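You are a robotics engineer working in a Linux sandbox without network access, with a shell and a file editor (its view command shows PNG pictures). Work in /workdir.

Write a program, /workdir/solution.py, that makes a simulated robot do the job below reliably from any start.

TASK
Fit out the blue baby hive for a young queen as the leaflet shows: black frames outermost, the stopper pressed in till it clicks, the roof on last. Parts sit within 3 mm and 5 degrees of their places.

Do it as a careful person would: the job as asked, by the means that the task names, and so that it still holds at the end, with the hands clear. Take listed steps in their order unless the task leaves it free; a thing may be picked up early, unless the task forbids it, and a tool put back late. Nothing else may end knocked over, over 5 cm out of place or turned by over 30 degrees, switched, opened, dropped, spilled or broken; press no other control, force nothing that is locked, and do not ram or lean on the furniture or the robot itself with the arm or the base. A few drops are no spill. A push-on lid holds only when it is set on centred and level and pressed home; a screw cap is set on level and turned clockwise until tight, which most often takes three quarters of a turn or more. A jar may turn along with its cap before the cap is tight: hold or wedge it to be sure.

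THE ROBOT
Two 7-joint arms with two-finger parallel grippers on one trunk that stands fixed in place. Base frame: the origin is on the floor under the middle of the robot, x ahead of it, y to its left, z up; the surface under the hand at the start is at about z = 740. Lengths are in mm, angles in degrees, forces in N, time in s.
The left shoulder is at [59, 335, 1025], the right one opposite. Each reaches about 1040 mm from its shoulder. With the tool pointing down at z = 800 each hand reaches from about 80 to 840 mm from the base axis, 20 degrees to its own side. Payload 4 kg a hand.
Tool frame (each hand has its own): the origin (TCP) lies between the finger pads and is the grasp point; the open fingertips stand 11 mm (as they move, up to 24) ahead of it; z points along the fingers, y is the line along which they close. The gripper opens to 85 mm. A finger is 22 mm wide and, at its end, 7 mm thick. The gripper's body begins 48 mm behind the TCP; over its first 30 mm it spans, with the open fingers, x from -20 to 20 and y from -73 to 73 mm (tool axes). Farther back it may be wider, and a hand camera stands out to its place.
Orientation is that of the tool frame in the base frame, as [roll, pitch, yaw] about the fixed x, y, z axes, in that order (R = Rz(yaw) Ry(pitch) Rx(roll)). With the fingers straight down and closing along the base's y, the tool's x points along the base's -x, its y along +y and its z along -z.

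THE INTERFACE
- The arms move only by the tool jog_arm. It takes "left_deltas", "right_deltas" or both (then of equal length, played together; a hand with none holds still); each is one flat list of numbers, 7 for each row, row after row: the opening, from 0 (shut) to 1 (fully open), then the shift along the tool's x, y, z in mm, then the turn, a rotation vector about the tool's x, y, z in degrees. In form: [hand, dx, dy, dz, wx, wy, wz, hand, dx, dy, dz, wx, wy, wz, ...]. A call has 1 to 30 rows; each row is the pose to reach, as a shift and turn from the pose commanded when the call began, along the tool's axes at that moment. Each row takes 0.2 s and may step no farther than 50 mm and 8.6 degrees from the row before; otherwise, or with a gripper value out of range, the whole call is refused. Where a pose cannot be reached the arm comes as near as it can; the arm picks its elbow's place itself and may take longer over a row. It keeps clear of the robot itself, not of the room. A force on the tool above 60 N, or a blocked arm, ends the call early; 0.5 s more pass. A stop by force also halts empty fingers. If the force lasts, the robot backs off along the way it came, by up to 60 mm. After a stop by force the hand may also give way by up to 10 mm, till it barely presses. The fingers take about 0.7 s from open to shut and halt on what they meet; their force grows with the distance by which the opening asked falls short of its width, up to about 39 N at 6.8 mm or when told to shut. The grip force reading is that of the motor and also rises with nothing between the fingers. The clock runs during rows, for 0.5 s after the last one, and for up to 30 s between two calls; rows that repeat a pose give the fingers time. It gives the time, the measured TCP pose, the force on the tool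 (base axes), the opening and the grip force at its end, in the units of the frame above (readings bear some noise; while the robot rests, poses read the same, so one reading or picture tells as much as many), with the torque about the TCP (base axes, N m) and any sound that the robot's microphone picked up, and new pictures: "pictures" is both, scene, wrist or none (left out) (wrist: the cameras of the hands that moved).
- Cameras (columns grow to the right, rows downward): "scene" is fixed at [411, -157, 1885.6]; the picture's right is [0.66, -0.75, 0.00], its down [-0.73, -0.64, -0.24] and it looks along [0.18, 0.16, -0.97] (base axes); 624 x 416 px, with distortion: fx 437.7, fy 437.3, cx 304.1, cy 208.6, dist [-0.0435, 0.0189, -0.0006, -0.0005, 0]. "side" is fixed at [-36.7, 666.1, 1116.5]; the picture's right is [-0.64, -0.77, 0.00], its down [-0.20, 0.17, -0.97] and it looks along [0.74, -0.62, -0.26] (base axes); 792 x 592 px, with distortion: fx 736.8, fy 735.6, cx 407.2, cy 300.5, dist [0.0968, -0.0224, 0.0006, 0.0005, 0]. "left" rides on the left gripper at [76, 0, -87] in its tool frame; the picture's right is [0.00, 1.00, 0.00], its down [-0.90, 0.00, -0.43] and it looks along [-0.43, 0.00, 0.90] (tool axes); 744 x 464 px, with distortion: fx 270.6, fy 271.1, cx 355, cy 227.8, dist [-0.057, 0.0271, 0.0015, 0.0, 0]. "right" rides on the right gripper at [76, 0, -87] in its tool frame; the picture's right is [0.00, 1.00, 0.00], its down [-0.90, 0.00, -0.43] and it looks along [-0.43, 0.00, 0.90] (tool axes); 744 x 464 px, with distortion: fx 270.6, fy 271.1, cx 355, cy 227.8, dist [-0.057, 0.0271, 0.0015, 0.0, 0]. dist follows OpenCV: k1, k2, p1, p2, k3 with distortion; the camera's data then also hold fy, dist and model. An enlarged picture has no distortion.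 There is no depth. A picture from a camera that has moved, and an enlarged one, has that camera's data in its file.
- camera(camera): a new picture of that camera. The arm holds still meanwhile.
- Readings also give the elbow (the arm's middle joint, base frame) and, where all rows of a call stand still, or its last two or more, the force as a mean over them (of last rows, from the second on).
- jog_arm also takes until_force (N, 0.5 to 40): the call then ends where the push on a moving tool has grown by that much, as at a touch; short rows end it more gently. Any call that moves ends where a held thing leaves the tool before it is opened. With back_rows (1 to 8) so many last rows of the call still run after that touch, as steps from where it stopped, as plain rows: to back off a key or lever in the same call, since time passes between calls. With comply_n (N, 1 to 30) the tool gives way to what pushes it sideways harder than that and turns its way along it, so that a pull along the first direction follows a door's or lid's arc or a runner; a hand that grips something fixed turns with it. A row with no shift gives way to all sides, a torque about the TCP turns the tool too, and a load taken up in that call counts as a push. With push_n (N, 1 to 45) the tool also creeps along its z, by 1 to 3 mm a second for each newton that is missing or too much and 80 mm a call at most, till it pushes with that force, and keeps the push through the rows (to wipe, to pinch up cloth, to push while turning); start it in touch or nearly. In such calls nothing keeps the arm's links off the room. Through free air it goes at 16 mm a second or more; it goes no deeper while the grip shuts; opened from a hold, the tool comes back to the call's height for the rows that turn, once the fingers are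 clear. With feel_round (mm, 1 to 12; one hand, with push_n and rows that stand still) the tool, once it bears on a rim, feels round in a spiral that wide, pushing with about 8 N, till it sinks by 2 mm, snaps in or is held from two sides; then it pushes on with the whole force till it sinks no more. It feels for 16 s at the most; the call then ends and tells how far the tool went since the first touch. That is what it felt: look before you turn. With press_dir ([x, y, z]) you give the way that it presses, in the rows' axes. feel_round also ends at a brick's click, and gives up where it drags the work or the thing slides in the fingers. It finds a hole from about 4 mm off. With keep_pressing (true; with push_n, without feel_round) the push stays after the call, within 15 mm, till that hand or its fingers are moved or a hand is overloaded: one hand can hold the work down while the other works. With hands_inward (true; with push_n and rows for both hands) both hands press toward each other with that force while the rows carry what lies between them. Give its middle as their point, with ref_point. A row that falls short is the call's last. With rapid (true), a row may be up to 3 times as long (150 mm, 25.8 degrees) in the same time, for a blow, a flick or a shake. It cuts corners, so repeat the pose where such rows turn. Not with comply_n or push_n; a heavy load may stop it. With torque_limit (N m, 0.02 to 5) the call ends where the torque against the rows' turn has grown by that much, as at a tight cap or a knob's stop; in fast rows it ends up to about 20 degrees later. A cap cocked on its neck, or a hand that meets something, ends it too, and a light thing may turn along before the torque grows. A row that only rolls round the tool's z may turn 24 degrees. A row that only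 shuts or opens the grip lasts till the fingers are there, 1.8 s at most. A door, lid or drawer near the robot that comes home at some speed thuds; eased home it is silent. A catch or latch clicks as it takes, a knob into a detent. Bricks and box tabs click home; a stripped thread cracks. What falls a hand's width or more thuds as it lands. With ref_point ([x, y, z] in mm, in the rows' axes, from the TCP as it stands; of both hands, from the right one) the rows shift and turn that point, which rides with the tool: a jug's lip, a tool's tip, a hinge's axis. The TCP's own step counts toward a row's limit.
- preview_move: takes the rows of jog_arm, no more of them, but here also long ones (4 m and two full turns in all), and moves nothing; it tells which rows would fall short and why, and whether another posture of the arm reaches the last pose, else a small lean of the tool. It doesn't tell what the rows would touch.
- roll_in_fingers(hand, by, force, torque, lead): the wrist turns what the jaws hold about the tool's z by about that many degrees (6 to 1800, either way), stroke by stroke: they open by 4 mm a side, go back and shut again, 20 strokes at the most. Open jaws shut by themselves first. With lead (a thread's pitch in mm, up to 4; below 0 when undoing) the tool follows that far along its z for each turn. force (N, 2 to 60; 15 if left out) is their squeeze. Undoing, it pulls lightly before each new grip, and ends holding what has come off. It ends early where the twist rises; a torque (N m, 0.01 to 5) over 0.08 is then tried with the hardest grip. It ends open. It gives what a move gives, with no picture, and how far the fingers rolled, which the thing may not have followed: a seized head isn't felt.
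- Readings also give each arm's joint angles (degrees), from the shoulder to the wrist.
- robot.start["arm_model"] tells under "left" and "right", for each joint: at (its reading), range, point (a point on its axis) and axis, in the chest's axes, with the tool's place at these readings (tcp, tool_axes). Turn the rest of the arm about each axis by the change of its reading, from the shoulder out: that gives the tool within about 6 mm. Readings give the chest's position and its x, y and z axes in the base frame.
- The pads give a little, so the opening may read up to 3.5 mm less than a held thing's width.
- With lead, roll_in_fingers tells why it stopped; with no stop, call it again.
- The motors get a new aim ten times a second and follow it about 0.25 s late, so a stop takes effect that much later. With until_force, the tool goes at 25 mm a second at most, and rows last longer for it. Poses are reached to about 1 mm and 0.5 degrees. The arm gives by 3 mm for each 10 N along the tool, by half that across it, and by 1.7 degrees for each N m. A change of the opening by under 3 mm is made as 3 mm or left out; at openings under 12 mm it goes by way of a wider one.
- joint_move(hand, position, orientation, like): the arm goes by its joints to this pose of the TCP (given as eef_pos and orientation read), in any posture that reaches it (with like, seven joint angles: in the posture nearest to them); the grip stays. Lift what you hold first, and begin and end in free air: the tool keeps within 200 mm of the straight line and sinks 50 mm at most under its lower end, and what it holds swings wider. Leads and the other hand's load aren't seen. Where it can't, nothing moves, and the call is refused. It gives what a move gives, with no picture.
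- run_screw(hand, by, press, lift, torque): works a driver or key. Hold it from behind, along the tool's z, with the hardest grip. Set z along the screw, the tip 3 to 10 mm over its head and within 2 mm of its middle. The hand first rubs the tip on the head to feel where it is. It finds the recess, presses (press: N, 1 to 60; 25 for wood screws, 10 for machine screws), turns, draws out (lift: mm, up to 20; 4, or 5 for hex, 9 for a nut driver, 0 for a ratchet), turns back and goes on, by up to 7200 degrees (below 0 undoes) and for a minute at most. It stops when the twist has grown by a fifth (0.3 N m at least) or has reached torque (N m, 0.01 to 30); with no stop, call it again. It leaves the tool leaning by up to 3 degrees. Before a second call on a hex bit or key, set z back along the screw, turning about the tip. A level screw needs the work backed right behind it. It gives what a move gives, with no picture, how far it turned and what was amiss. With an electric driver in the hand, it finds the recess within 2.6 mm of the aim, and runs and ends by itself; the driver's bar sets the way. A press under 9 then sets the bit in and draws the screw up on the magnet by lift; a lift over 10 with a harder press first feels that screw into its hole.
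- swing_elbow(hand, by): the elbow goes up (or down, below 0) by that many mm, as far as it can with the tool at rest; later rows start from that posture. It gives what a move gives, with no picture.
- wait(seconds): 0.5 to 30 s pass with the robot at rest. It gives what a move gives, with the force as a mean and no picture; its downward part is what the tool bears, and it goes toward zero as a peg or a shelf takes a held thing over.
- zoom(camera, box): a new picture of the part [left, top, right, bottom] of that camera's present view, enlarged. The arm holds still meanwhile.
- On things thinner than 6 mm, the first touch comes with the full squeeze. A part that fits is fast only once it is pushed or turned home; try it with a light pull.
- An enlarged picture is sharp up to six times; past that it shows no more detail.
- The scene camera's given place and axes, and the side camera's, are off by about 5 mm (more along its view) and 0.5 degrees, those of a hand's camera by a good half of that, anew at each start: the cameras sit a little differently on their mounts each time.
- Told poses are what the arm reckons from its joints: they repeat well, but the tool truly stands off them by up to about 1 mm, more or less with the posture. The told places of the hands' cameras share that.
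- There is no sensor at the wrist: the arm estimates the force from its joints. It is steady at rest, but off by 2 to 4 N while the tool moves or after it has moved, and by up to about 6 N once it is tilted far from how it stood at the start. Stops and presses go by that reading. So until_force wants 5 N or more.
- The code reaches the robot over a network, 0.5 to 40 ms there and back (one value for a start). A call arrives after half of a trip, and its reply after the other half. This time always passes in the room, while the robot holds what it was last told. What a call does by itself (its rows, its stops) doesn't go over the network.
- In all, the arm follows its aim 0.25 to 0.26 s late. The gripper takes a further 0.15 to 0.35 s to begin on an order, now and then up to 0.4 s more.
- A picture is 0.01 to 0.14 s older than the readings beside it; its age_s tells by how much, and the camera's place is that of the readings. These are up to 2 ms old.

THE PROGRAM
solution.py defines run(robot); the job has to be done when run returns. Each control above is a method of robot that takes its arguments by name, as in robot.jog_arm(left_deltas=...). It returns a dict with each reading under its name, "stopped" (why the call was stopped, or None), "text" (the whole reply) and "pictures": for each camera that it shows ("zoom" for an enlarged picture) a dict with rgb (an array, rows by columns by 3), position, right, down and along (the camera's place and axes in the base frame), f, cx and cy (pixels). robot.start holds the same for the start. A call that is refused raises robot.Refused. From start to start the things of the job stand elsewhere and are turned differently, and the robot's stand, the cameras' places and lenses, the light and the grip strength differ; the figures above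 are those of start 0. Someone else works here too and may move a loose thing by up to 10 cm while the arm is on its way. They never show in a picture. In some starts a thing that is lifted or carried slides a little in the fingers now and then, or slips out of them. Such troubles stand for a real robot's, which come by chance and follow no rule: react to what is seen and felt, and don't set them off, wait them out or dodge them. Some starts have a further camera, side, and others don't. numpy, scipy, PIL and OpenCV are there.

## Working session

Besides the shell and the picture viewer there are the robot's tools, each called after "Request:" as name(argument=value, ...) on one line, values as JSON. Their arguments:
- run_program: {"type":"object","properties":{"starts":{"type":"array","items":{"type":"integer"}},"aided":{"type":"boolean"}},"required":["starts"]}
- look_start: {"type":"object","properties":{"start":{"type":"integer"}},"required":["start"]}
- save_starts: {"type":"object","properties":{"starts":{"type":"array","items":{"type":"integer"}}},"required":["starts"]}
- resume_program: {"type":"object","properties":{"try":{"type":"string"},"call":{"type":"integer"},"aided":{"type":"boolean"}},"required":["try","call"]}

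Start 0 reads:
t: 0.0
left_eef_pos: [485.2, 245.5, 1031.9]
left_orientation: [-179.9, 0.0, -180.0]
left_ft_force: [0.0, 0.0, 0.0]
left_torque: [0.0, 0.0, 0.0]
left_gripper_width: 85.3
left_gripper_force: 0.0
left_joint angles: [-10.9, 21.0, -31.2, 86.6, 10.9, 75.4, 158.6]
left_elbow: [204.1, 364.0, 1418.8]
right_eef_pos: [501.1, -210.4, 1030.9]
right_orientation: [-180.0, 0.1, 179.9]
right_ft_force: [0.0, 0.0, 0.0]
right_torque: [0.0, 0.0, 0.0]
right_gripper_width: 85.3
right_gripper_force: 0.2
right_joint angles: [-17.1, 29.8, -52.7, 81.7, 23.7, 80.0, 144.0]
right_elbow: [253.2, -397.9, 1392.1]
chest position: [0.1, -0.2, 1025.1]
chest axes: [[1.0, -0.0004, 0.0], [0.0004, 1.0, 0.0], [0.0, 0.0, 1.0]]
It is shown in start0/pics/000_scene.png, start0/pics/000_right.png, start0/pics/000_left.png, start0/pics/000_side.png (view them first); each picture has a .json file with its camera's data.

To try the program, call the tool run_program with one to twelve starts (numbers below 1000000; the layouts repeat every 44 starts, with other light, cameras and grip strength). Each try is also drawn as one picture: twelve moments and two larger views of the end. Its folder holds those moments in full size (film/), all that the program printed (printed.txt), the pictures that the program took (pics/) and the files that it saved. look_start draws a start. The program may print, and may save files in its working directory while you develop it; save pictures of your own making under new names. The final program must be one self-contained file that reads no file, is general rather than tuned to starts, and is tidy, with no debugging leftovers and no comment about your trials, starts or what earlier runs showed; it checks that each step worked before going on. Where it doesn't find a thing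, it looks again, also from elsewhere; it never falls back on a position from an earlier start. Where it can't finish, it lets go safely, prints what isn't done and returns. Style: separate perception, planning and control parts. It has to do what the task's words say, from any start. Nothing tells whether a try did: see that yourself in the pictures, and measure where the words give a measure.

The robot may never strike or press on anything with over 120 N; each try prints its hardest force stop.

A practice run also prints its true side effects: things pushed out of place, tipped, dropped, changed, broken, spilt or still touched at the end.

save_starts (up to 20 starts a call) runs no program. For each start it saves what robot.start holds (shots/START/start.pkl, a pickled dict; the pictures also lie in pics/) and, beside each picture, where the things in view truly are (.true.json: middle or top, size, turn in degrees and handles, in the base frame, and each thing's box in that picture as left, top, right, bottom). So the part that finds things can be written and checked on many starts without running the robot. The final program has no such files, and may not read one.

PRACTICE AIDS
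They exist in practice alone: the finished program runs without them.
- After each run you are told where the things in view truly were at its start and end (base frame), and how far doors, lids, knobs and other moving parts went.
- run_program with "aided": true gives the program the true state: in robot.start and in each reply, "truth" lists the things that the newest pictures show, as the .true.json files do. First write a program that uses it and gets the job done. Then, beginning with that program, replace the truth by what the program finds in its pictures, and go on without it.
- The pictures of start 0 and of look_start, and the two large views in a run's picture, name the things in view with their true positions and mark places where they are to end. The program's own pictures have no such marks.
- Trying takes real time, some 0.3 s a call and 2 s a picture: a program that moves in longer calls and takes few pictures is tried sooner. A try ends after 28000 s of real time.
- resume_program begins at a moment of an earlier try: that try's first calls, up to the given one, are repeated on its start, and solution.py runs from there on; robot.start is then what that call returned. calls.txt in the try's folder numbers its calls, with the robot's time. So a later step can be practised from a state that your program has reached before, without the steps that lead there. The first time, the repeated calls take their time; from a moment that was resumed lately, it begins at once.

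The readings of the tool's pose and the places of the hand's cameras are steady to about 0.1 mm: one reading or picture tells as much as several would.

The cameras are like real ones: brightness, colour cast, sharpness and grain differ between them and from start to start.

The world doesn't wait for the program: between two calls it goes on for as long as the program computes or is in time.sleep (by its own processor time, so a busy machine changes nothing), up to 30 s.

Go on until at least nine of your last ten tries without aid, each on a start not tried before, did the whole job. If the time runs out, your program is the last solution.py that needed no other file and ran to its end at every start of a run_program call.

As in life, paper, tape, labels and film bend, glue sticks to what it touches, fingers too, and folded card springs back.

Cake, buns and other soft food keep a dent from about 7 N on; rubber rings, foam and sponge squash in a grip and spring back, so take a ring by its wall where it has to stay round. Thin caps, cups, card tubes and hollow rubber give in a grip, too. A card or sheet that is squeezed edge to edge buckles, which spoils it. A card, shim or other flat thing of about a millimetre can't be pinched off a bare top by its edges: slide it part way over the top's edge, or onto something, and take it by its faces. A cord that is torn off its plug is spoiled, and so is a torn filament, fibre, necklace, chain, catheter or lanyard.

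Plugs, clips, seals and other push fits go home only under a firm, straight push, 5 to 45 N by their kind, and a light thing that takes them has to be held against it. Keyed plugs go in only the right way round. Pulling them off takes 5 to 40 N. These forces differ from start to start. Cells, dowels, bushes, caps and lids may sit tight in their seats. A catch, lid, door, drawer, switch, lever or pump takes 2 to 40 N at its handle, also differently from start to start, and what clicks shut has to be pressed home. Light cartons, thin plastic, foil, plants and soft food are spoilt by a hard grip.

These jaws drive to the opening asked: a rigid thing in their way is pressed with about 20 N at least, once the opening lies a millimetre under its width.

```bash
cd /workdir; ls -laR . | head -50; cat start0/pics/*.json; nproc; free -g; python3 -V; pip list 2>/dev/null
```

```text
.:
total 16
drwxr-xr-x  4 agent agent 4096 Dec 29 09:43 .
drwxr-xr-x 22 root  root  4096 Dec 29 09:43 ..
drwxr-xr-x  2 agent agent 4096 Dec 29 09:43 pics
drwxr-xr-x  3 agent agent 4096 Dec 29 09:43 start0

./pics:
total 8
drwxr-xr-x 2 agent agent 4096 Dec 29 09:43 .
drwxr-xr-x 4 agent agent 4096 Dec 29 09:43 ..

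./start0:
total 12
drwxr-xr-x 3 agent agent 4096 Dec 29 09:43 .
drwxr-xr-x 4 agent agent 4096 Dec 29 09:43 ..
drwxr-xr-x 2 agent agent 4096 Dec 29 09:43 pics

./start0/pics:
total 1916
drwxr-xr-x 2 agent agent   4096 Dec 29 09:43 .
drwxr-xr-x 3 agent agent   4096 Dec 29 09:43 ..
-rw-r--r-- 1 agent agent    267 Jan  1  1970 000_left.json
-rw-r--r-- 1 agent agent 399133 Jan  1  1970 000_left.png
-rw-r--r-- 1 agent agent    269 Jan  1  1970 000_right.json
-rw-r--r-- 1 agent agent 425551 Jan  1  1970 000_right.png
-rw-r--r-- 1 agent agent    277 Jan  1  1970 000_scene.json
-rw-r--r-- 1 agent agent 400342 Jan  1  1970 000_scene.png
-rw-r--r-- 1 agent agent    274 Jan  1  1970 000_side.json
-rw-r--r-- 1 agent agent 707831 Jan  1  1970 000_side.png
{"position": [408.6, 245.7, 1118.7], "right": [0.0018, 1.0, -0.0019], "down": [0.9023, -0.0007, 0.431], "along": [0.431, -0.0025, -0.9023], "f": 270.6, "cx": 355.0, "cy": 227.8, "fy": 271.1, "dist": [-0.057, 0.0271, 0.0015, 0.0, 0], "model": "radial", "age_s": 0.045}{"position": [424.8, -209.7, 1116.9], "right": [0.0033, 1.0, 0.0004], "down": [0.9024, -0.0031, 0.4311], "along": [0.4311, -0.0011, -0.9024], "f": 270.6, "cx": 355.0, "cy": 227.8, "fy": 271.1, "dist": [-0.057, 0.0271, 0.0015, 0.0, 0], "model": "radial", "age_s": 0.036}{"position": [411.0, -157.0, 1885.6], "right": [0.6636, -0.7481, 0.0], "down": [-0.7256, -0.6437, -0.2434], "along": [0.1821, 0.1615, -0.9699], "f": 437.7, "cx": 304.1, "cy": 208.6, "fy": 437.3, "dist": [-0.0435, 0.0189, -0.0006, -0.0005, 0], "model": "radial", "age_s": 0.052}{"position": [-36.7, 666.1, 1116.5], "right": [-0.6397, -0.7686, 0.0], "down": [-0.1985, 0.1652, -0.9661], "along": [0.7426, -0.618, -0.2583], "f": 736.8, "cx": 407.2, "cy": 300.5, "fy": 735.6, "dist": [0.0968, -0.0224, 0.0006, 0.0005,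 0], "model": "radial", "age_s": 0.043}2
               total        used        free      shared  buff/cache   available
Mem:               3           0           3           0           0           3
Swap:              0           0           0
Python 3.13.15
```

View /workdir/start0/pics/000_scene.png

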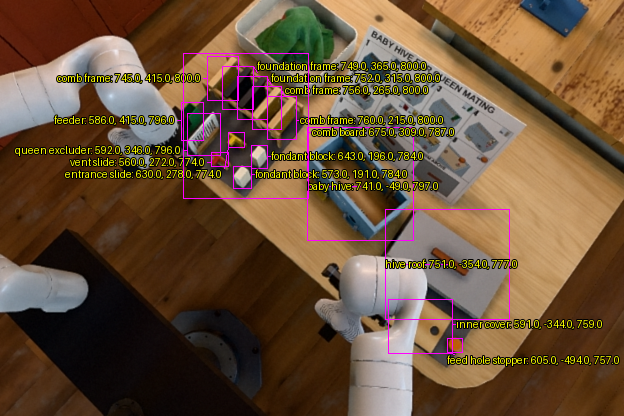

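View /workdir/start0/pics/000_right.png

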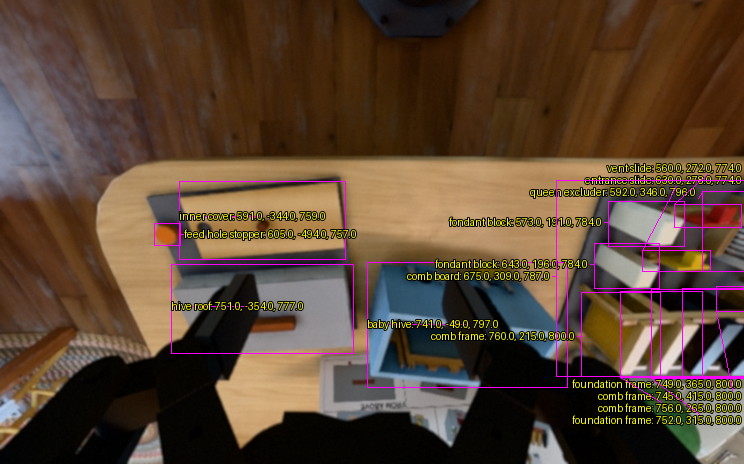

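View /workdir/start0/pics/000_left.png

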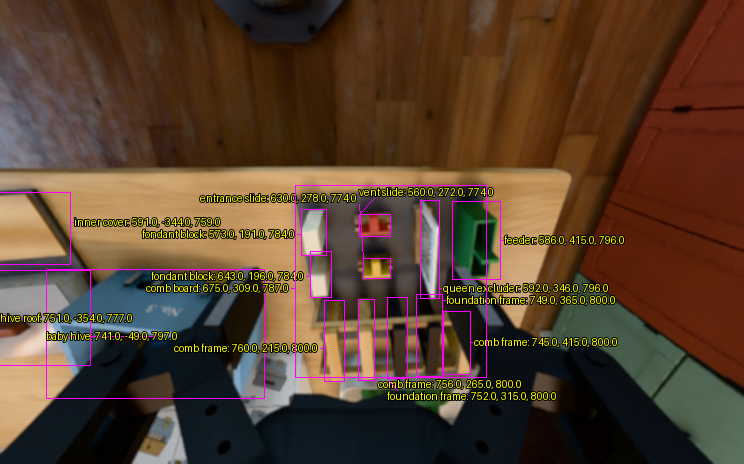

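View /workdir/start0/pics/000_side.png

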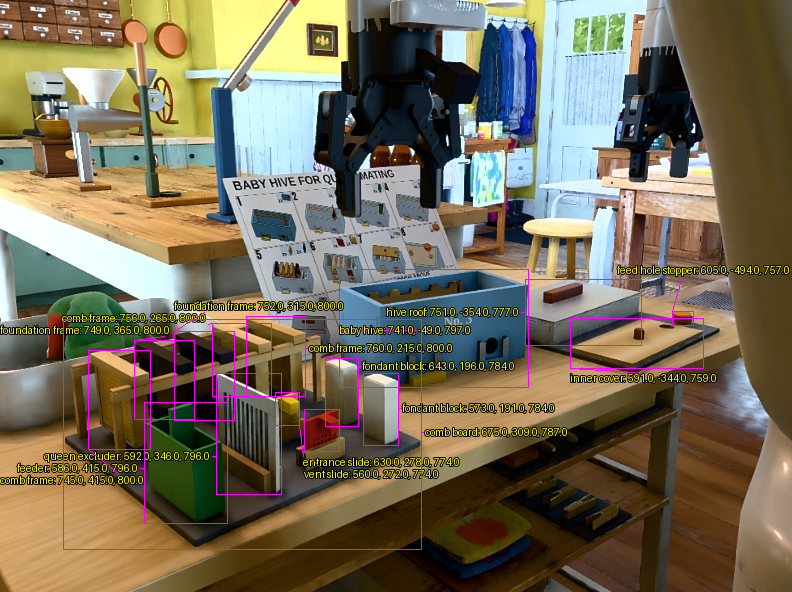

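Request:
save_starts(starts=[0,1,2,3,4,5,6,7,8,9,10,11,12,13,14,15,16,17,18,19])

```text
shots/0: start.pkl, pics/000_scene.true.json, pics/000_right.true.json, pics/000_left.true.json, pics/000_side.true.json
shots/1: start.pkl, pics/000_scene.true.json, pics/000_right.true.json, pics/000_left.true.json, pics/000_side.true.json
shots/2: start.pkl, pics/000_scene.true.json, pics/000_right.true.json, pics/000_left.true.json, pics/000_side.true.json
shots/3: start.pkl, pics/000_scene.true.json, pics/000_right.true.json, pics/000_left.true.json, pics/000_side.true.json
shots/4: start.pkl, pics/000_scene.true.json, pics/000_right.true.json, pics/000_left.true.json, pics/000_side.true.json
shots/5: start.pkl, pics/000_scene.true.json, pics/000_right.true.json, pics/000_left.true.json, pics/000_side.true.json
shots/6: start.pkl, pics/000_scene.true.json, pics/000_right.true.json, pics/000_left.true.json, pics/000_side.true.json
shots/7: start.pkl, pics/000_scene.true.json, pics/000_right.true.json, pics/000_left.true.json, pics/000_side.true.json
shots/8: start.pkl, pics/000_scene.true.json, pics/000_right.true.json, pics/000_left.true.json, pics/000_side.true.json
shots/9: start.pkl, pics/000_scene.true.json, pics/000_right.true.json, pics/000_left.true.json, pics/000_side.true.json
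shots/10: start.pkl, pics/000_scene.true.json, pics/000_right.true.json, pics/000_left.true.json, pics/000_side.true.json
shots/11: start.pkl, pics/000_scene.true.json, pics/000_right.true.json, pics/000_left.true.json, pics/000_side.true.json
shots/12: start.pkl, pics/000_scene.true.json, pics/000_right.true.json, pics/000_left.true.json, pics/000_side.true.json
shots/13: start.pkl, pics/000_scene.true.json, pics/000_right.true.json, pics/000_left.true.json, pics/000_side.true.json
shots/14: start.pkl, pics/000_scene.true.json, pics/000_right.true.json, pics/000_left.true.json, pics/000_side.true.json
shots/15: start.pkl, pics/000_scene.true.json, pics/000_right.true.json, pics/000_left.true.json, pics/000_side.true.json
shots/16: start.pkl, pics/000_scene.true.json, pics/000_right.true.json, pics/000_left.true.json, pics/000_side.true.json
shots/17: start.pkl, pics/000_scene.true.json, pics/000_right.true.json, pics/000_left.true.json, pics/000_side.true.json
shots/18: start.pkl, pics/000_scene.true.json, pics/000_right.true.json, pics/000_left.true.json, pics/000_side.true.json
shots/19: start.pkl, pics/000_scene.true.json, pics/000_right.true.json, pics/000_left.true.json, pics/000_side.true.json
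```

```bash
cd /workdir; ls -R shots | head -40; cat shots/0/pics/*scene*.true.json; python3 -c "
import pickle
d=pickle.load(open('shots/0/start.pkl','rb'))
for k,v in d.items():
    if k!='pictures': print(k,repr(v))
print({k:{a:(b if a!='rgb' else b.shape) for a,b in v.items()} for k,v in d['pictures'].items()})
"
```

```text
shots:
0
1
10
11
12
13
14
15
16
17
18
19
2
3
4
5
6
7
8
9

shots/0:
pics
start.pkl

shots/0/pics:
000_left.json
000_left.png
000_left.true.json
000_right.json
000_right.png
000_right.true.json
000_scene.json
000_scene.png
000_scene.true.json
000_side.json
000_side.png
000_side.true.json

{"time_s": 0.0, "things": [{"name": "baby hive", "centre": [741.0, -49.0, 797.0], "size": [252.0, 148.0, 115.0], "yaw": -99.0, "tilt": 0, "foot_top_z": [740.0, 855.0], "box": [307, 127, 413, 240]}, {"name": "queen excluder", "centre": [592.0, 346.0, 796.0], "size": [4.0, 104.0, 96.0], "yaw": -86.0, "tilt": 2, "foot_top_z": [748.0, 844.0], "box": [187, 113, 220, 155]}, {"name": "feeder", "centre": [586.0, 415.0, 796.0], "size": [30.0, 88.0, 96.0], "yaw": -86.0, "tilt": 0, "foot_top_z": [748.0, 844.0], "box": [181, 102, 203, 140]}, {"name": "fondant block", "centre": [643.0, 196.0, 784.0], "size": [21.0, 35.0, 72.0], "yaw": -86.0, "tilt": 0, "foot_top_z": [748.0, 820.0], "box": [251, 145, 267, 168]}, {"name": "entrance slide", "centre": [630.0, 278.0, 774.0], "size": [40.0, 26.0, 54.0], "yaw": -86.0, "tilt": 3, "foot_top_z": [747.0, 802.0], "box": [228, 132, 244, 147]}, {"name": "fondant block", "centre": [573.0, 191.0, 784.0], "size": [21.0, 35.0, 72.0], "yaw": -86.0, "tilt": 0, "foot_top_z": [748.0, 820.0], "box": [233, 166, 251, 188]}, {"name": "vent slide", "centre": [560.0, 272.0, 774.0], "size": [40.0, 26.0, 54.0], "yaw": -86.0, "tilt": 3, "foot_top_z": [747.0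, 802.0], "box": [211, 152, 228, 166]}, {"name": "foundation frame", "centre": [749.0, 365.0, 800.0], "size": [18.0, 104.0, 85.0], "yaw": -86.0, "tilt": 0, "foot_top_z": [758.0, 843.0], "box": [222, 66, 253, 109]}, {"name": "comb frame", "centre": [745.0, 415.0, 800.0], "size": [18.0, 104.0, 85.0], "yaw": -86.0, "tilt": 0, "foot_top_z": [758.0, 843.0], "box": [207, 56, 238, 100]}, {"name": "comb frame", "centre": [756.0, 265.0, 800.0], "size": [18.0, 104.0, 85.0], "yaw": -86.0, "tilt": 0, "foot_top_z": [758.0, 843.0], "box": [252, 86, 281, 129]}, {"name": "comb frame", "centre": [760.0, 215.0, 800.0], "size": [18.0, 104.0, 85.0], "yaw": -86.0, "tilt": 0, "foot_top_z": [758.0, 843.0], "box": [267, 96, 296, 139]}, {"name": "foundation frame", "centre": [752.0, 315.0, 800.0], "size": [18.0, 104.0, 85.0], "yaw": -86.0, "tilt": 0, "foot_top_z": [758.0, 843.0], "box": [237, 76, 267, 119]}, {"name": "inner cover", "centre": [591.0, -344.0, 759.0], "size": [230.0, 104.0, 22.0], "yaw": -85.0, "tilt": 0, "foot_top_z": [748.0, 770.0], "box": [388, 299, 452, 353]}, {"name": "hive roof", "centre": [751.0, -354.0, 777.0], "size": [272.0, 146.0, 58.0], "yaw": -85.0, "tilt": 0, "foot_top_z": [748.0, 806.0], "box": [385, 209, 509, 319]}, {"name": "feed hole stopper", "centre": [605.0, -494.0, 757.0], "size": [32.0, 31.0, 18.0], "yaw": -85.0, "tilt": 0, "foot_top_z": [748.0, 766.0], "box": [447, 338, 462, 352]}, {"name": "comb board", "centre": [675.0, 309.0, 787.0], "size": [280.0, 290.0, 94.0], "yaw": -86.0, "tilt": 0, "foot_top_z": [740.0, 834.0], "box": [183, 53, 308, 198]}]}stopped None
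text 't: 0.0\nleft_eef_pos: [485.2, 245.5, 1031.9]\nleft_orientation: [-179.9, 0.0, -180.0]\nleft_ft_force: [0.0, 0.0, 0.0]\nleft_torque: [0.0, 0.0, 0.0]\nleft_gripper_width: 85.3\nleft_gripper_force: 0.0\nleft_joint angles: [-10.9, 21.0, -31.2, 86.6, 10.9, 75.4, 158.6]\nleft_elbow: [204.1, 364.0, 1418.8]\nright_eef_pos: [501.1, -210.4, 1030.9]\nright_orientation: [-180.0, 0.1, 179.9]\nright_ft_force: [0.0, 0.0, 0.0]\nright_torque: [0.0, 0.0, 0.0]\nright_gripper_width: 85.3\nright_gripper_force: 0.2\nright_joint angles: [-17.1, 29.8, -52.7, 81.7, 23.7, 80.0, 144.0]\nright_elbow: [253.2, -397.9, 1392.1]\nchest position: [0.1, -0.2, 1025.1]\nchest axes: [[1.0, -0.0004, 0.0], [0.0004, 1.0, 0.0], [0.0, 0.0, 1.0]]'
t 0.0
left_eef_pos [485.2, 245.5, 1031.9]
left_orientation [-179.9, 0.0, -180.0]
left_ft_force [0.0, 0.0, 0.0]
left_torque [0.0, 0.0, 0.0]
left_gripper_width 85.3
left_gripper_force 0.0
left_joint angles [-10.9, 21.0, -31.2, 86.6, 10.9, 75.4, 158.6]
left_elbow [204.1, 364.0, 1418.8]
right_eef_pos [501.1, -210.4, 1030.9]
right_orientation [-180.0, 0.1, 179.9]
right_ft_force [0.0, 0.0, 0.0]
right_torque [0.0, 0.0, 0.0]
right_gripper_width 85.3
right_gripper_force 0.2
right_joint angles [-17.1, 29.8, -52.7, 81.7, 23.7, 80.0, 144.0]
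right_elbow [253.2, -397.9, 1392.1]
chest position [0.1, -0.2, 1025.1]
chest axes [[1.0, -0.0004, 0.0], [0.0004, 1.0, 0.0], [0.0, 0.0, 1.0]]
arm_model {'left': {'at': [-10.85, 20.95, -31.18, 86.65, 10.92, 75.38, 158.57], 'range': [[-175.0, 175.0], [-126.0, 126.0], [-175.0, 175.0], [2.0, 145.0], [-175.0, 175.0], [-117.0, 117.0], [-175.0, 175.0]], 'point': [[60.0, 330.0, -128.4], [59.0, 335.3, 0.0], [131.7, 355.7, 196.5], [203.6, 363.9, 394.1], [389.4, 284.3, 343.0], [484.8, 246.7, 316.4], [484.9, 246.2, 149.0]], 'axis': [[0.0, 0.0, -1.0], [-0.1883, 0.9821, 0.0], [0.3512, 0.0673, 0.9339], [0.3138, 0.9313, -0.1852], [0.9012, -0.3536, -0.2508], [0.3648, 0.9311, -0.0018], [0.0008, -0.0022, -1.0]], 'slides': [False, False, False, False, False, False, False], 'tcp': [485.0, 245.8, 6.9], 'tool_axes': [[-1.0, -0.0006, -0.0008], [-0.0006, 1.0, -0.0022], [0.0008, -0.0022, -1.0]]}, 'right': {'at': [-17.06, 29.84, -52.7, 81.69, 23.69, 79.96, 143.96], 'range': [[-175.0, 175.0], [-126.0, 126.0], [-175.0, 175.0], [2.0, 145.0], [-175.0, 175.0], [-117.0, 117.0], [-175.0, 175.0]], 'point': [[60.0, -330.0, -128.4], [58.4, -335.1, 0.0], [156.6, -371.9, 182.5], [253.7, -397.7, 367.5], [416.7, -272.0, 333.9], [501.0, -210.6, 315.6], [501.0, -210.3, 148.1]], 'axis': [[0.0, 0.0, 1.0], [0.2933, 0.956, 0.0], [-0.4757, 0.146, -0.8674], [-0.4818, 0.7818, 0.3958], [-0.7969, -0.5788, 0.1731], [-0.5877, 0.8091, 0.0001], [-0.001, -0.0008, 1.0]], 'slides': [False, False, False, False, False, False, False], 'tcp': [501.2, -210.2, 6.1], 'tool_axes': [[-1.0, 0.0009, -0.001], [0.0009, 1.0, 0.0008], [0.001, 0.0008, -1.0]]}}
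{'scene': {'position': array([ 411. , -157. , 1885.6]), 'right': array([ 0.6636, -0.7481,  0.    ]), 'down': array([-0.7256, -0.6437, -0.2434]), 'along': array([ 0.1821,  0.1615, -0.9699]), 'f': 437.7, 'cx': 304.1, 'cy': 208.6, 'fy': 437.3, 'dist': array([-0.0435,  0.0189, -0.0006, -0.0005,  0.    ]), 'model': 'radial', 'age_s': 0.052, 'rgb': (416, 624, 3)}, 'right': {'position': array([ 424.8, -209.7, 1116.9]), 'right': array([3.3e-03, 1.0e+00, 4.0e-04]), 'down': array([ 0.9024, -0.0031,  0.4311]), 'along': array([ 0.4311, -0.0011, -0.9024]), 'f': 270.6, 'cx': 355.0, 'cy': 227.8, 'fy': 271.1, 'dist': array([-0.057 ,  0.0271,  0.0015,  0.    ,  0.    ]), 'model': 'radial', 'age_s': 0.036, 'rgb': (464, 744, 3)}, 'left': {'position': array([ 408.6,  245.7, 1118.7]), 'right': array([ 0.0018,  1.    , -0.0019]), 'down': array([ 9.023e-01, -7.000e-04,  4.310e-01]), 'along': array([ 0.431 , -0.0025, -0.9023]), 'f': 270.6, 'cx': 355.0, 'cy': 227.8, 'fy': 271.1, 'dist': array([-0.057 ,  0.0271,  0.0015,  0.    ,  0.    ]), 'model': 'radial', 'age_s': 0.045, 'rgb': (464, 744, 3)}, 'side': {'position': array([ -36.7,  666.1, 1116.5]), 'right': array([-0.6397, -0.7686,  0.    ]), 'down': array([-0.1985,  0.1652, -0.9661]), 'along': array([ 0.7426, -0.618 , -0.2583]), 'f': 736.8, 'cx': 407.2, 'cy': 300.5, 'fy': 735.6, 'dist': array([ 0.0968, -0.0224,  0.0006,  0.0005,  0.    ]), 'model': 'radial', 'age_s': 0.043, 'rgb': (592, 792, 3)}}
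```

```bash
cd /workdir; cat > solution.py <<'E'
from PIL import Image
def run(robot):
    print([m for m in dir(robot) if not m.startswith('_')])
    for i,(c,b) in enumerate([('side',[215,160,465,340]),('side',[225,180,345,270]),('side',[330,170,450,260]),('side',[240,230,360,320]),('side',[340,220,460,310]),('scene',[320,20,520,210]),('side',[330,255,540,400]),('side',[60,310,430,550]),('side',[520,270,730,370]),('scene',[300,120,420,240]),('scene',[175,45,315,200])]):
        r=robot.zoom(camera=c,box=b)
        p=r['pictures']['zoom']
        print({k:(v if k!='rgb' else v.shape) for k,v in p.items()}, r.get('t'), list(r.keys()))
E
python3 - <<'E'
from PIL import Image
W=Image.new('RGB',(624*4,416*5))
for s in range(20):
    W.paste(Image.open(f'/workdir/shots/{s}/pics/000_scene.png'),(624*(s%4),416*(s//4)))
W.save('/workdir/m.png')
import json
for s in range(20):
    T=json.load(open(f'/workdir/shots/{s}/pics/000_scene.true.json'))['things']
    print(s,[(t['name'],t['centre'],t['yaw'],t['size']) for t in T if t['name'] in('baby hive','comb board','hive roof')], len(T))
E
```

```text
0 [('baby hive', [741.0, -49.0, 797.0], -99.0, [252.0, 148.0, 115.0]), ('hive roof', [751.0, -354.0, 777.0], -85.0, [272.0, 146.0, 58.0]), ('comb board', [675.0, 309.0, 787.0], -86.0, [280.0, 290.0, 94.0])] 16
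1 [('baby hive', [679.0, -5.0, 797.0], -96.0, [252.0, 148.0, 115.0]), ('hive roof', [765.0, -374.0, 777.0], -93.0, [272.0, 146.0, 58.0]), ('comb board', [665.0, 297.0, 787.0], -89.0, [280.0, 290.0, 94.0])] 16
2 [('baby hive', [681.0, -47.0, 797.0], -99.0, [252.0, 148.0, 115.0]), ('hive roof', [769.0, -400.0, 777.0], -99.0, [272.0, 146.0, 58.0])] 16
3 [('baby hive', [729.0, -22.0, 797.0], -102.0, [252.0, 148.0, 115.0]), ('hive roof', [774.0, -387.0, 777.0], -94.0, [272.0, 146.0, 58.0]), ('comb board', [682.0, 285.0, 787.0], -89.0, [280.0, 290.0, 94.0])] 16
4 [('baby hive', [710.0, -11.0, 797.0], -86.0, [252.0, 148.0, 115.0]), ('hive roof', [756.0, -362.0, 777.0], -88.0, [272.0, 146.0, 58.0])] 15
5 [('baby hive', [736.0, -44.0, 797.0], -81.0, [252.0, 148.0, 115.0]), ('hive roof', [751.0, -366.0, 777.0], -92.0, [272.0, 146.0, 58.0]), ('comb board', [678.0, 292.0, 787.0], -85.0, [280.0, 290.0, 94.0])] 16
6 [('baby hive', [767.0, -4.0, 797.0], -90.0, [252.0, 148.0, 115.0]), ('hive roof', [758.0, -338.0, 777.0], -94.0, [272.0, 146.0, 58.0]), ('comb board', [686.0, 299.0, 787.0], -87.0, [280.0, 290.0, 94.0])] 16
7 [('baby hive', [721.0, -19.0, 797.0], -66.0, [252.0, 148.0, 115.0]), ('hive roof', [763.0, -365.0, 777.0], -93.0, [272.0, 146.0, 58.0])] 16
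8 [('baby hive', [718.0, -9.0, 797.0], -82.0, [252.0, 148.0, 115.0]), ('hive roof', [747.0, -363.0, 777.0], -95.0, [272.0, 146.0, 58.0])] 16
9 [('baby hive', [734.0, -25.0, 797.0], -107.0, [252.0, 148.0, 115.0]), ('hive roof', [745.0, -350.0, 777.0], -91.0, [272.0, 146.0, 58.0])] 15
10 [('baby hive', [715.0, -35.0, 797.0], -101.0, [252.0, 148.0, 115.0]), ('hive roof', [755.0, -337.0, 777.0], -90.0, [272.0, 146.0, 58.0])] 16
11 [('baby hive', [757.0, -35.0, 797.0], -91.0, [252.0, 148.0, 115.0]), ('hive roof', [758.0, -355.0, 777.0], -86.0, [272.0, 146.0, 58.0])] 15
12 [('baby hive', [686.0, -31.0, 797.0], -78.0, [252.0, 148.0, 115.0]), ('hive roof', [736.0, -354.0, 777.0], -90.0, [272.0, 146.0, 58.0]), ('comb board', [670.0, 294.0, 787.0], -88.0, [280.0, 290.0, 94.0])] 16
13 [('baby hive', [670.0, -22.0, 797.0], -61.0, [252.0, 148.0, 115.0]), ('hive roof', [755.0, -339.0, 777.0], -87.0, [272.0, 146.0, 58.0])] 15
14 [('baby hive', [752.0, 3.0, 797.0], -80.0, [252.0, 148.0, 115.0]), ('hive roof', [747.0, -341.0, 777.0], -92.0, [272.0, 146.0, 58.0])] 16
15 [('baby hive', [751.0, -30.0, 797.0], -75.0, [252.0, 148.0, 115.0]), ('hive roof', [762.0, -381.0, 777.0], -100.0, [272.0, 146.0, 58.0]), ('comb board', [666.0, 288.0, 787.0], -91.0, [280.0, 290.0, 94.0])] 16
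16 [('baby hive', [764.0, -22.0, 797.0], -89.0, [252.0, 148.0, 115.0]), ('hive roof', [743.0, -351.0, 777.0], -85.0, [272.0, 146.0, 58.0]), ('comb board', [666.0, 292.0, 787.0], -89.0, [280.0, 290.0, 94.0])] 16
17 [('baby hive', [735.0, -25.0, 797.0], -102.0, [252.0, 148.0, 115.0]), ('hive roof', [763.0, -335.0, 777.0], -86.0, [272.0, 146.0, 58.0])] 15
18 [('baby hive', [716.0, -8.0, 797.0], -90.0, [252.0, 148.0, 115.0]), ('hive roof', [750.0, -340.0, 777.0], -90.0, [272.0, 146.0, 58.0]), ('comb board', [680.0, 307.0, 787.0], -86.0, [280.0, 290.0, 94.0])] 16
19 [('baby hive', [718.0, -36.0, 797.0], -73.0, [252.0, 148.0, 115.0]), ('hive roof', [746.0, -357.0, 777.0], -89.0, [272.0, 146.0, 58.0]), ('comb board', [689.0, 288.0, 787.0], -94.0, [280.0, 290.0, 94.0])] 16
```

Request:
run_program(starts=[0])

```text
start 0: the program ran to its end; ended at 0 s after 11 calls; force stops 0; side effects: none; picture: runs/002_start0/film.png
truly, at the start (base frame, mm): baby hive middle [741.0, -49.0, 797.0], turned -99.0 degrees; queen excluder middle [592.0, 346.0, 796.0], turned -86.0 degrees; feeder middle [586.0, 415.0, 796.0], turned -86.0 degrees; fondant block middle [643.0, 196.0, 784.0], turned -86.0 degrees; entrance slide middle [630.0, 278.0, 774.0], turned -86.0 degrees; fondant block middle [573.0, 191.0, 784.0], turned -86.0 degrees; vent slide middle [560.0, 272.0, 774.0], turned -86.0 degrees; foundation frame middle [749.0, 365.0, 800.0], turned -86.0 degrees; comb frame middle [745.0, 415.0, 800.0], turned -86.0 degrees; comb frame middle [756.0, 265.0, 800.0], turned -86.0 degrees; comb frame middle [760.0, 215.0, 800.0], turned -86.0 degrees; foundation frame middle [752.0, 315.0, 800.0], turned -86.0 degrees; inner cover middle [591.0, -344.0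, 759.0], turned -85.0 degrees; hive roof middle [751.0, -354.0, 777.0], turned -85.0 degrees; feed hole stopper middle [605.0, -494.0, 757.0], turned -85.0 degrees; comb board middle [675.0, 309.0, 787.0], turned -86.0 degrees
truly, at the end (base frame, mm): baby hive middle [741.0, -49.0, 797.0], turned -99.0 degrees; queen excluder middle [592.0, 346.0, 796.0], turned -86.0 degrees; feeder middle [586.0, 415.0, 796.0], turned -86.0 degrees; fondant block middle [643.0, 196.0, 784.0], turned -86.0 degrees; entrance slide middle [630.0, 278.0, 774.0], turned -86.0 degrees; fondant block middle [573.0, 191.0, 784.0], turned -86.0 degrees; vent slide middle [560.0, 272.0, 774.0], turned -86.0 degrees; foundation frame middle [749.0, 365.0, 800.0], turned -86.0 degrees; comb frame middle [745.0, 415.0, 800.0], turned -86.0 degrees; comb frame middle [756.0, 265.0, 800.0], turned -86.0 degrees; comb frame middle [760.0, 215.0, 800.0], turned -86.0 degrees; foundation frame middle [752.0, 315.0, 800.0], turned -86.0 degrees; inner cover middle [591.0, -344.0, 759.0], turned -85.0 degrees; hive roof middle [751.0, -354.0, 777.0], turned -85.0 degrees; feed hole stopper middle [605.0, -494.0, 757.0], turned -85.0 degrees; comb board middle [675.0, 309.0, 787.0], turned -86.0 degrees
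(588, 792, 3)} None ['stopped', 'text', '6.53 times; it has an f, cx and cy of its own', 'pictures']
{'position': array([ -36.7,  666.1, 1116.5]), 'right': array([-0.6397, -0.7686,  0.    ]), 'down': array([-0.1985,  0.1652, -0.9661]), 'along': array([ 0.7426, -0.618 , -0.2583]), 'f': 4808.1, 'cx': 442.8, 'cy': 525.3, 'age_s': 0.021, 'rgb': (588, 792, 3)} None ['stopped', 'text', '6.53 times; it has an f, cx and cy of its own', 'pictures']
{'position': array([ 411. , -157. , 1885.6]), 'right': array([ 0.6636, -0.7481,  0.    ]), 'down': array([-0.7256, -0.6437, -0.2434]), 'along': array([ 0.1821,  0.1615, -0.9699]), 'f': 937.8, 'cx': 59.8, 'cy': 410.5, 'age_s': 0.036, 'rgb': (414, 624, 3)} None ['stopped', 'text', '2.14 times; it has an f, cx and cy of its own', 'pictures']
{'position': array([ -36.7,  666.1, 1116.5]), 'right': array([-0.6397, -0.7686,  0.    ]), 'down': array([-0.1985,  0.1652, -0.9661]), 'along': array([ 0.7426, -0.618 , -0.2583]), 'f': 2785.6, 'cx': 291.5, 'cy': 191.9, 'age_s': 0.047, 'rgb': (588, 792, 3)} None ['stopped', 'text', '3.78 times; it has an f, cx and cy of its own', 'pictures']
{'position': array([ -36.7,  666.1, 1116.5]), 'right': array([-0.6397, -0.7686,  0.    ]), 'down': array([-0.1985,  0.1652, -0.9661]), 'along': array([ 0.7426, -0.618 , -0.2583]), 'f': 1605.4, 'cx': 742.2, 'cy': 14.4, 'age_s': 0.044, 'rgb': (588, 792, 3)} None ['stopped', 'text', '2.18 times; it has an f, cx and cy of its own', 'pictures']
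{'position': array([ -36.7,  666.1, 1116.5]), 'right': array([-0.6397, -0.7686,  0.    ]), 'down': array([-0.1985,  0.1652, -0.9661]), 'along': array([ 0.7426, -0.618 , -0.2583]), 'f': 2850.4, 'cx': -435.0, 'cy': 218.4, 'age_s': 0.051, 'rgb': (588, 792, 3)} None ['stopped', 'text', '3.87 times; it has an f, cx and cy of its own', 'pictures']
{'position': array([ 411. , -157. , 1885.6]), 'right': array([ 0.6636, -0.7481,  0.    ]), 'down': array([-0.7256, -0.6437, -0.2434]), 'along': array([ 0.1821,  0.1615, -0.9699]), 'f': 1501.5, 'cx': 119.2, 'cy': 305.5, 'age_s': 0.023, 'rgb': (414, 624, 3)} None ['stopped', 'text', '3.43 times; it has an f, cx and cy of its own', 'pictures']
{'position': array([ 411. , -157. , 1885.6]), 'right': array([ 0.6636, -0.7481,  0.    ]), 'down': array([-0.7256, -0.6437, -0.2434]), 'along': array([ 0.1821,  0.1615, -0.9699]), 'f': 1158.0, 'cx': 469.5, 'cy': 436.6, 'age_s': 0.043, 'rgb': (414, 624, 3)} None ['stopped', 'text', '2.65 times; it has an f, cx and cy of its own', 'pictures']
```

View /workdir/m.png

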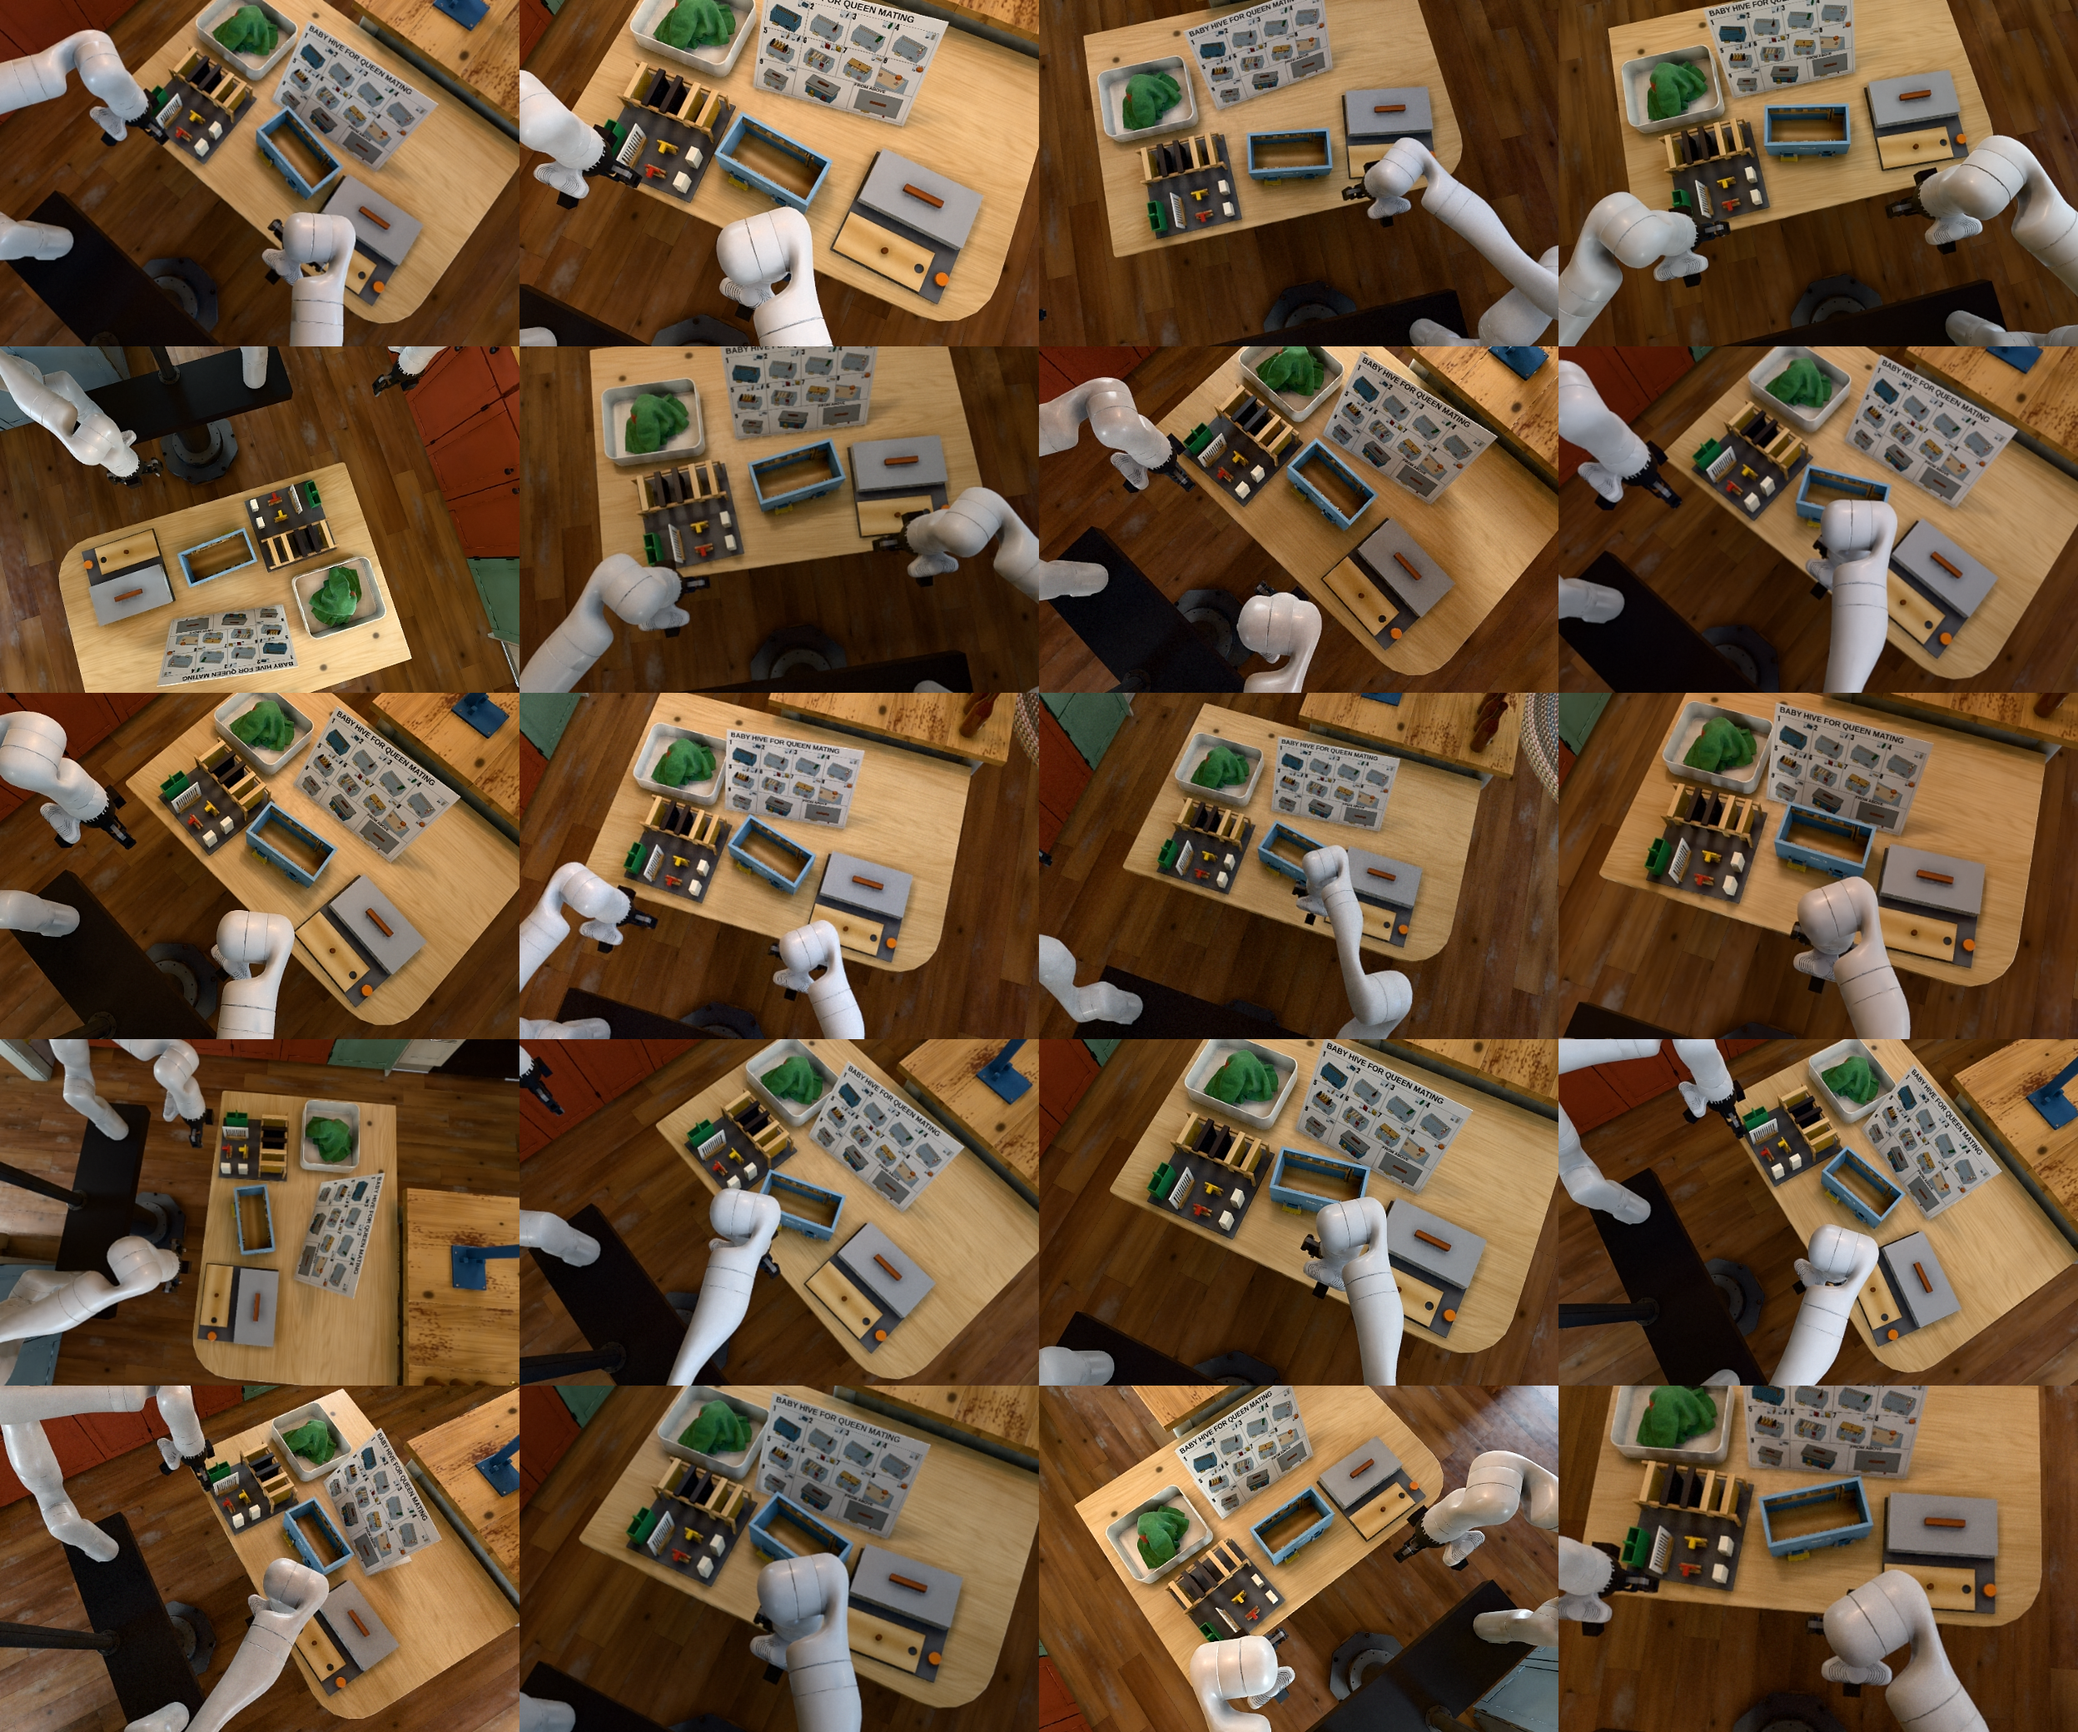

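```bash
cd /workdir; ls -R runs/002_start0; head -5 runs/002_start0/printed.txt; cat runs/002_start0/calls.txt
```

```text
runs/002_start0:
calls.txt
film
film.png
pics
printed.txt
solution.py

runs/002_start0/film:
00_0s.png
01_0s.png
02_0s.png
03_0s.png
04_0s.png
05_0s.png
06_0s.png
07_0s.png
08_0s.png
09_0s.png
10_0s.png
11_0s.png

runs/002_start0/pics:
000_left.json
000_left.png
000_right.json
000_right.png
000_scene.json
000_scene.png
000_side.json
000_side.png
001_zoom.json
001_zoom.png
002_zoom.json
002_zoom.png
003_zoom.json
003_zoom.png
004_zoom.json
004_zoom.png
005_zoom.json
005_zoom.png
006_zoom.json
006_zoom.png
007_zoom.json
007_zoom.png
008_zoom.json
008_zoom.png
009_zoom.json
009_zoom.png
010_zoom.json
010_zoom.png
011_zoom.json
011_zoom.png
['Refused', 'start']
{'position': array([ -36.7,  666.1, 1116.5]), 'right': array([-0.6397, -0.7686,  0.    ]), 'down': array([-0.1985,  0.1652, -0.9661]), 'along': array([ 0.7426, -0.618 , -0.2583]), 'f': 2346.1, 'cx': 608.0, 'cy': 454.0, 'age_s': 0.024, 'rgb': (588, 792, 3)} None ['stopped', 'text', '3.18 times; it has an f, cx and cy of its own', 'pictures']
{'position': array([ -36.7,  666.1, 1116.5]), 'right': array([-0.6397, -0.7686,  0.    ]), 'down': array([-0.1985,  0.1652, -0.9661]), 'along': array([ 0.7426, -0.618 , -0.2583]), 'f': 4812.4, 'cx': 1190.3, 'cy': 785.8, 'age_s': 0.054, 'rgb': (588, 792, 3)} None ['stopped', 'text', '6.53 times; it has an f, cx and cy of its own', 'pictures']
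{'position': array([ -36.7,  666.1, 1116.5]), 'right': array([-0.6397, -0.7686,  0.    ]), 'down': array([-0.1985,  0.1652, -0.9661]), 'along': array([ 0.7426, -0.618 , -0.2583]), 'f': 4821.1, 'cx': 508.2, 'cy': 852.8, 'age_s': 0.027, 'rgb': (588, 792, 3)} None ['stopped', 'text', '6.54 times; it has an f, cx and cy of its own', 'pictures']
{'position': array([ -36.7,  666.1, 1116.5]), 'right': array([-0.6397, -0.7686,  0.    ]), 'down': array([-0.1985,  0.1652, -0.9661]), 'along': array([ 0.7426, -0.618 , -0.2583]), 'f': 4808.1, 'cx': 1092.9, 'cy': 460.0, 'age_s': 0.024, 'rgb': (588, 792, 3)} None ['stopped', 'text', '6.53 times; it has an f, cx and cy of its own', 'pictures']
1 0.1 s zoom
2 0.1 s zoom
3 0.1 s zoom
4 0.2 s zoom
5 0.2 s zoom
6 0.2 s zoom
7 0.3 s zoom
8 0.3 s zoom
9 0.3 s zoom
10 0.4 s zoom
11 0.4 s zoom
```

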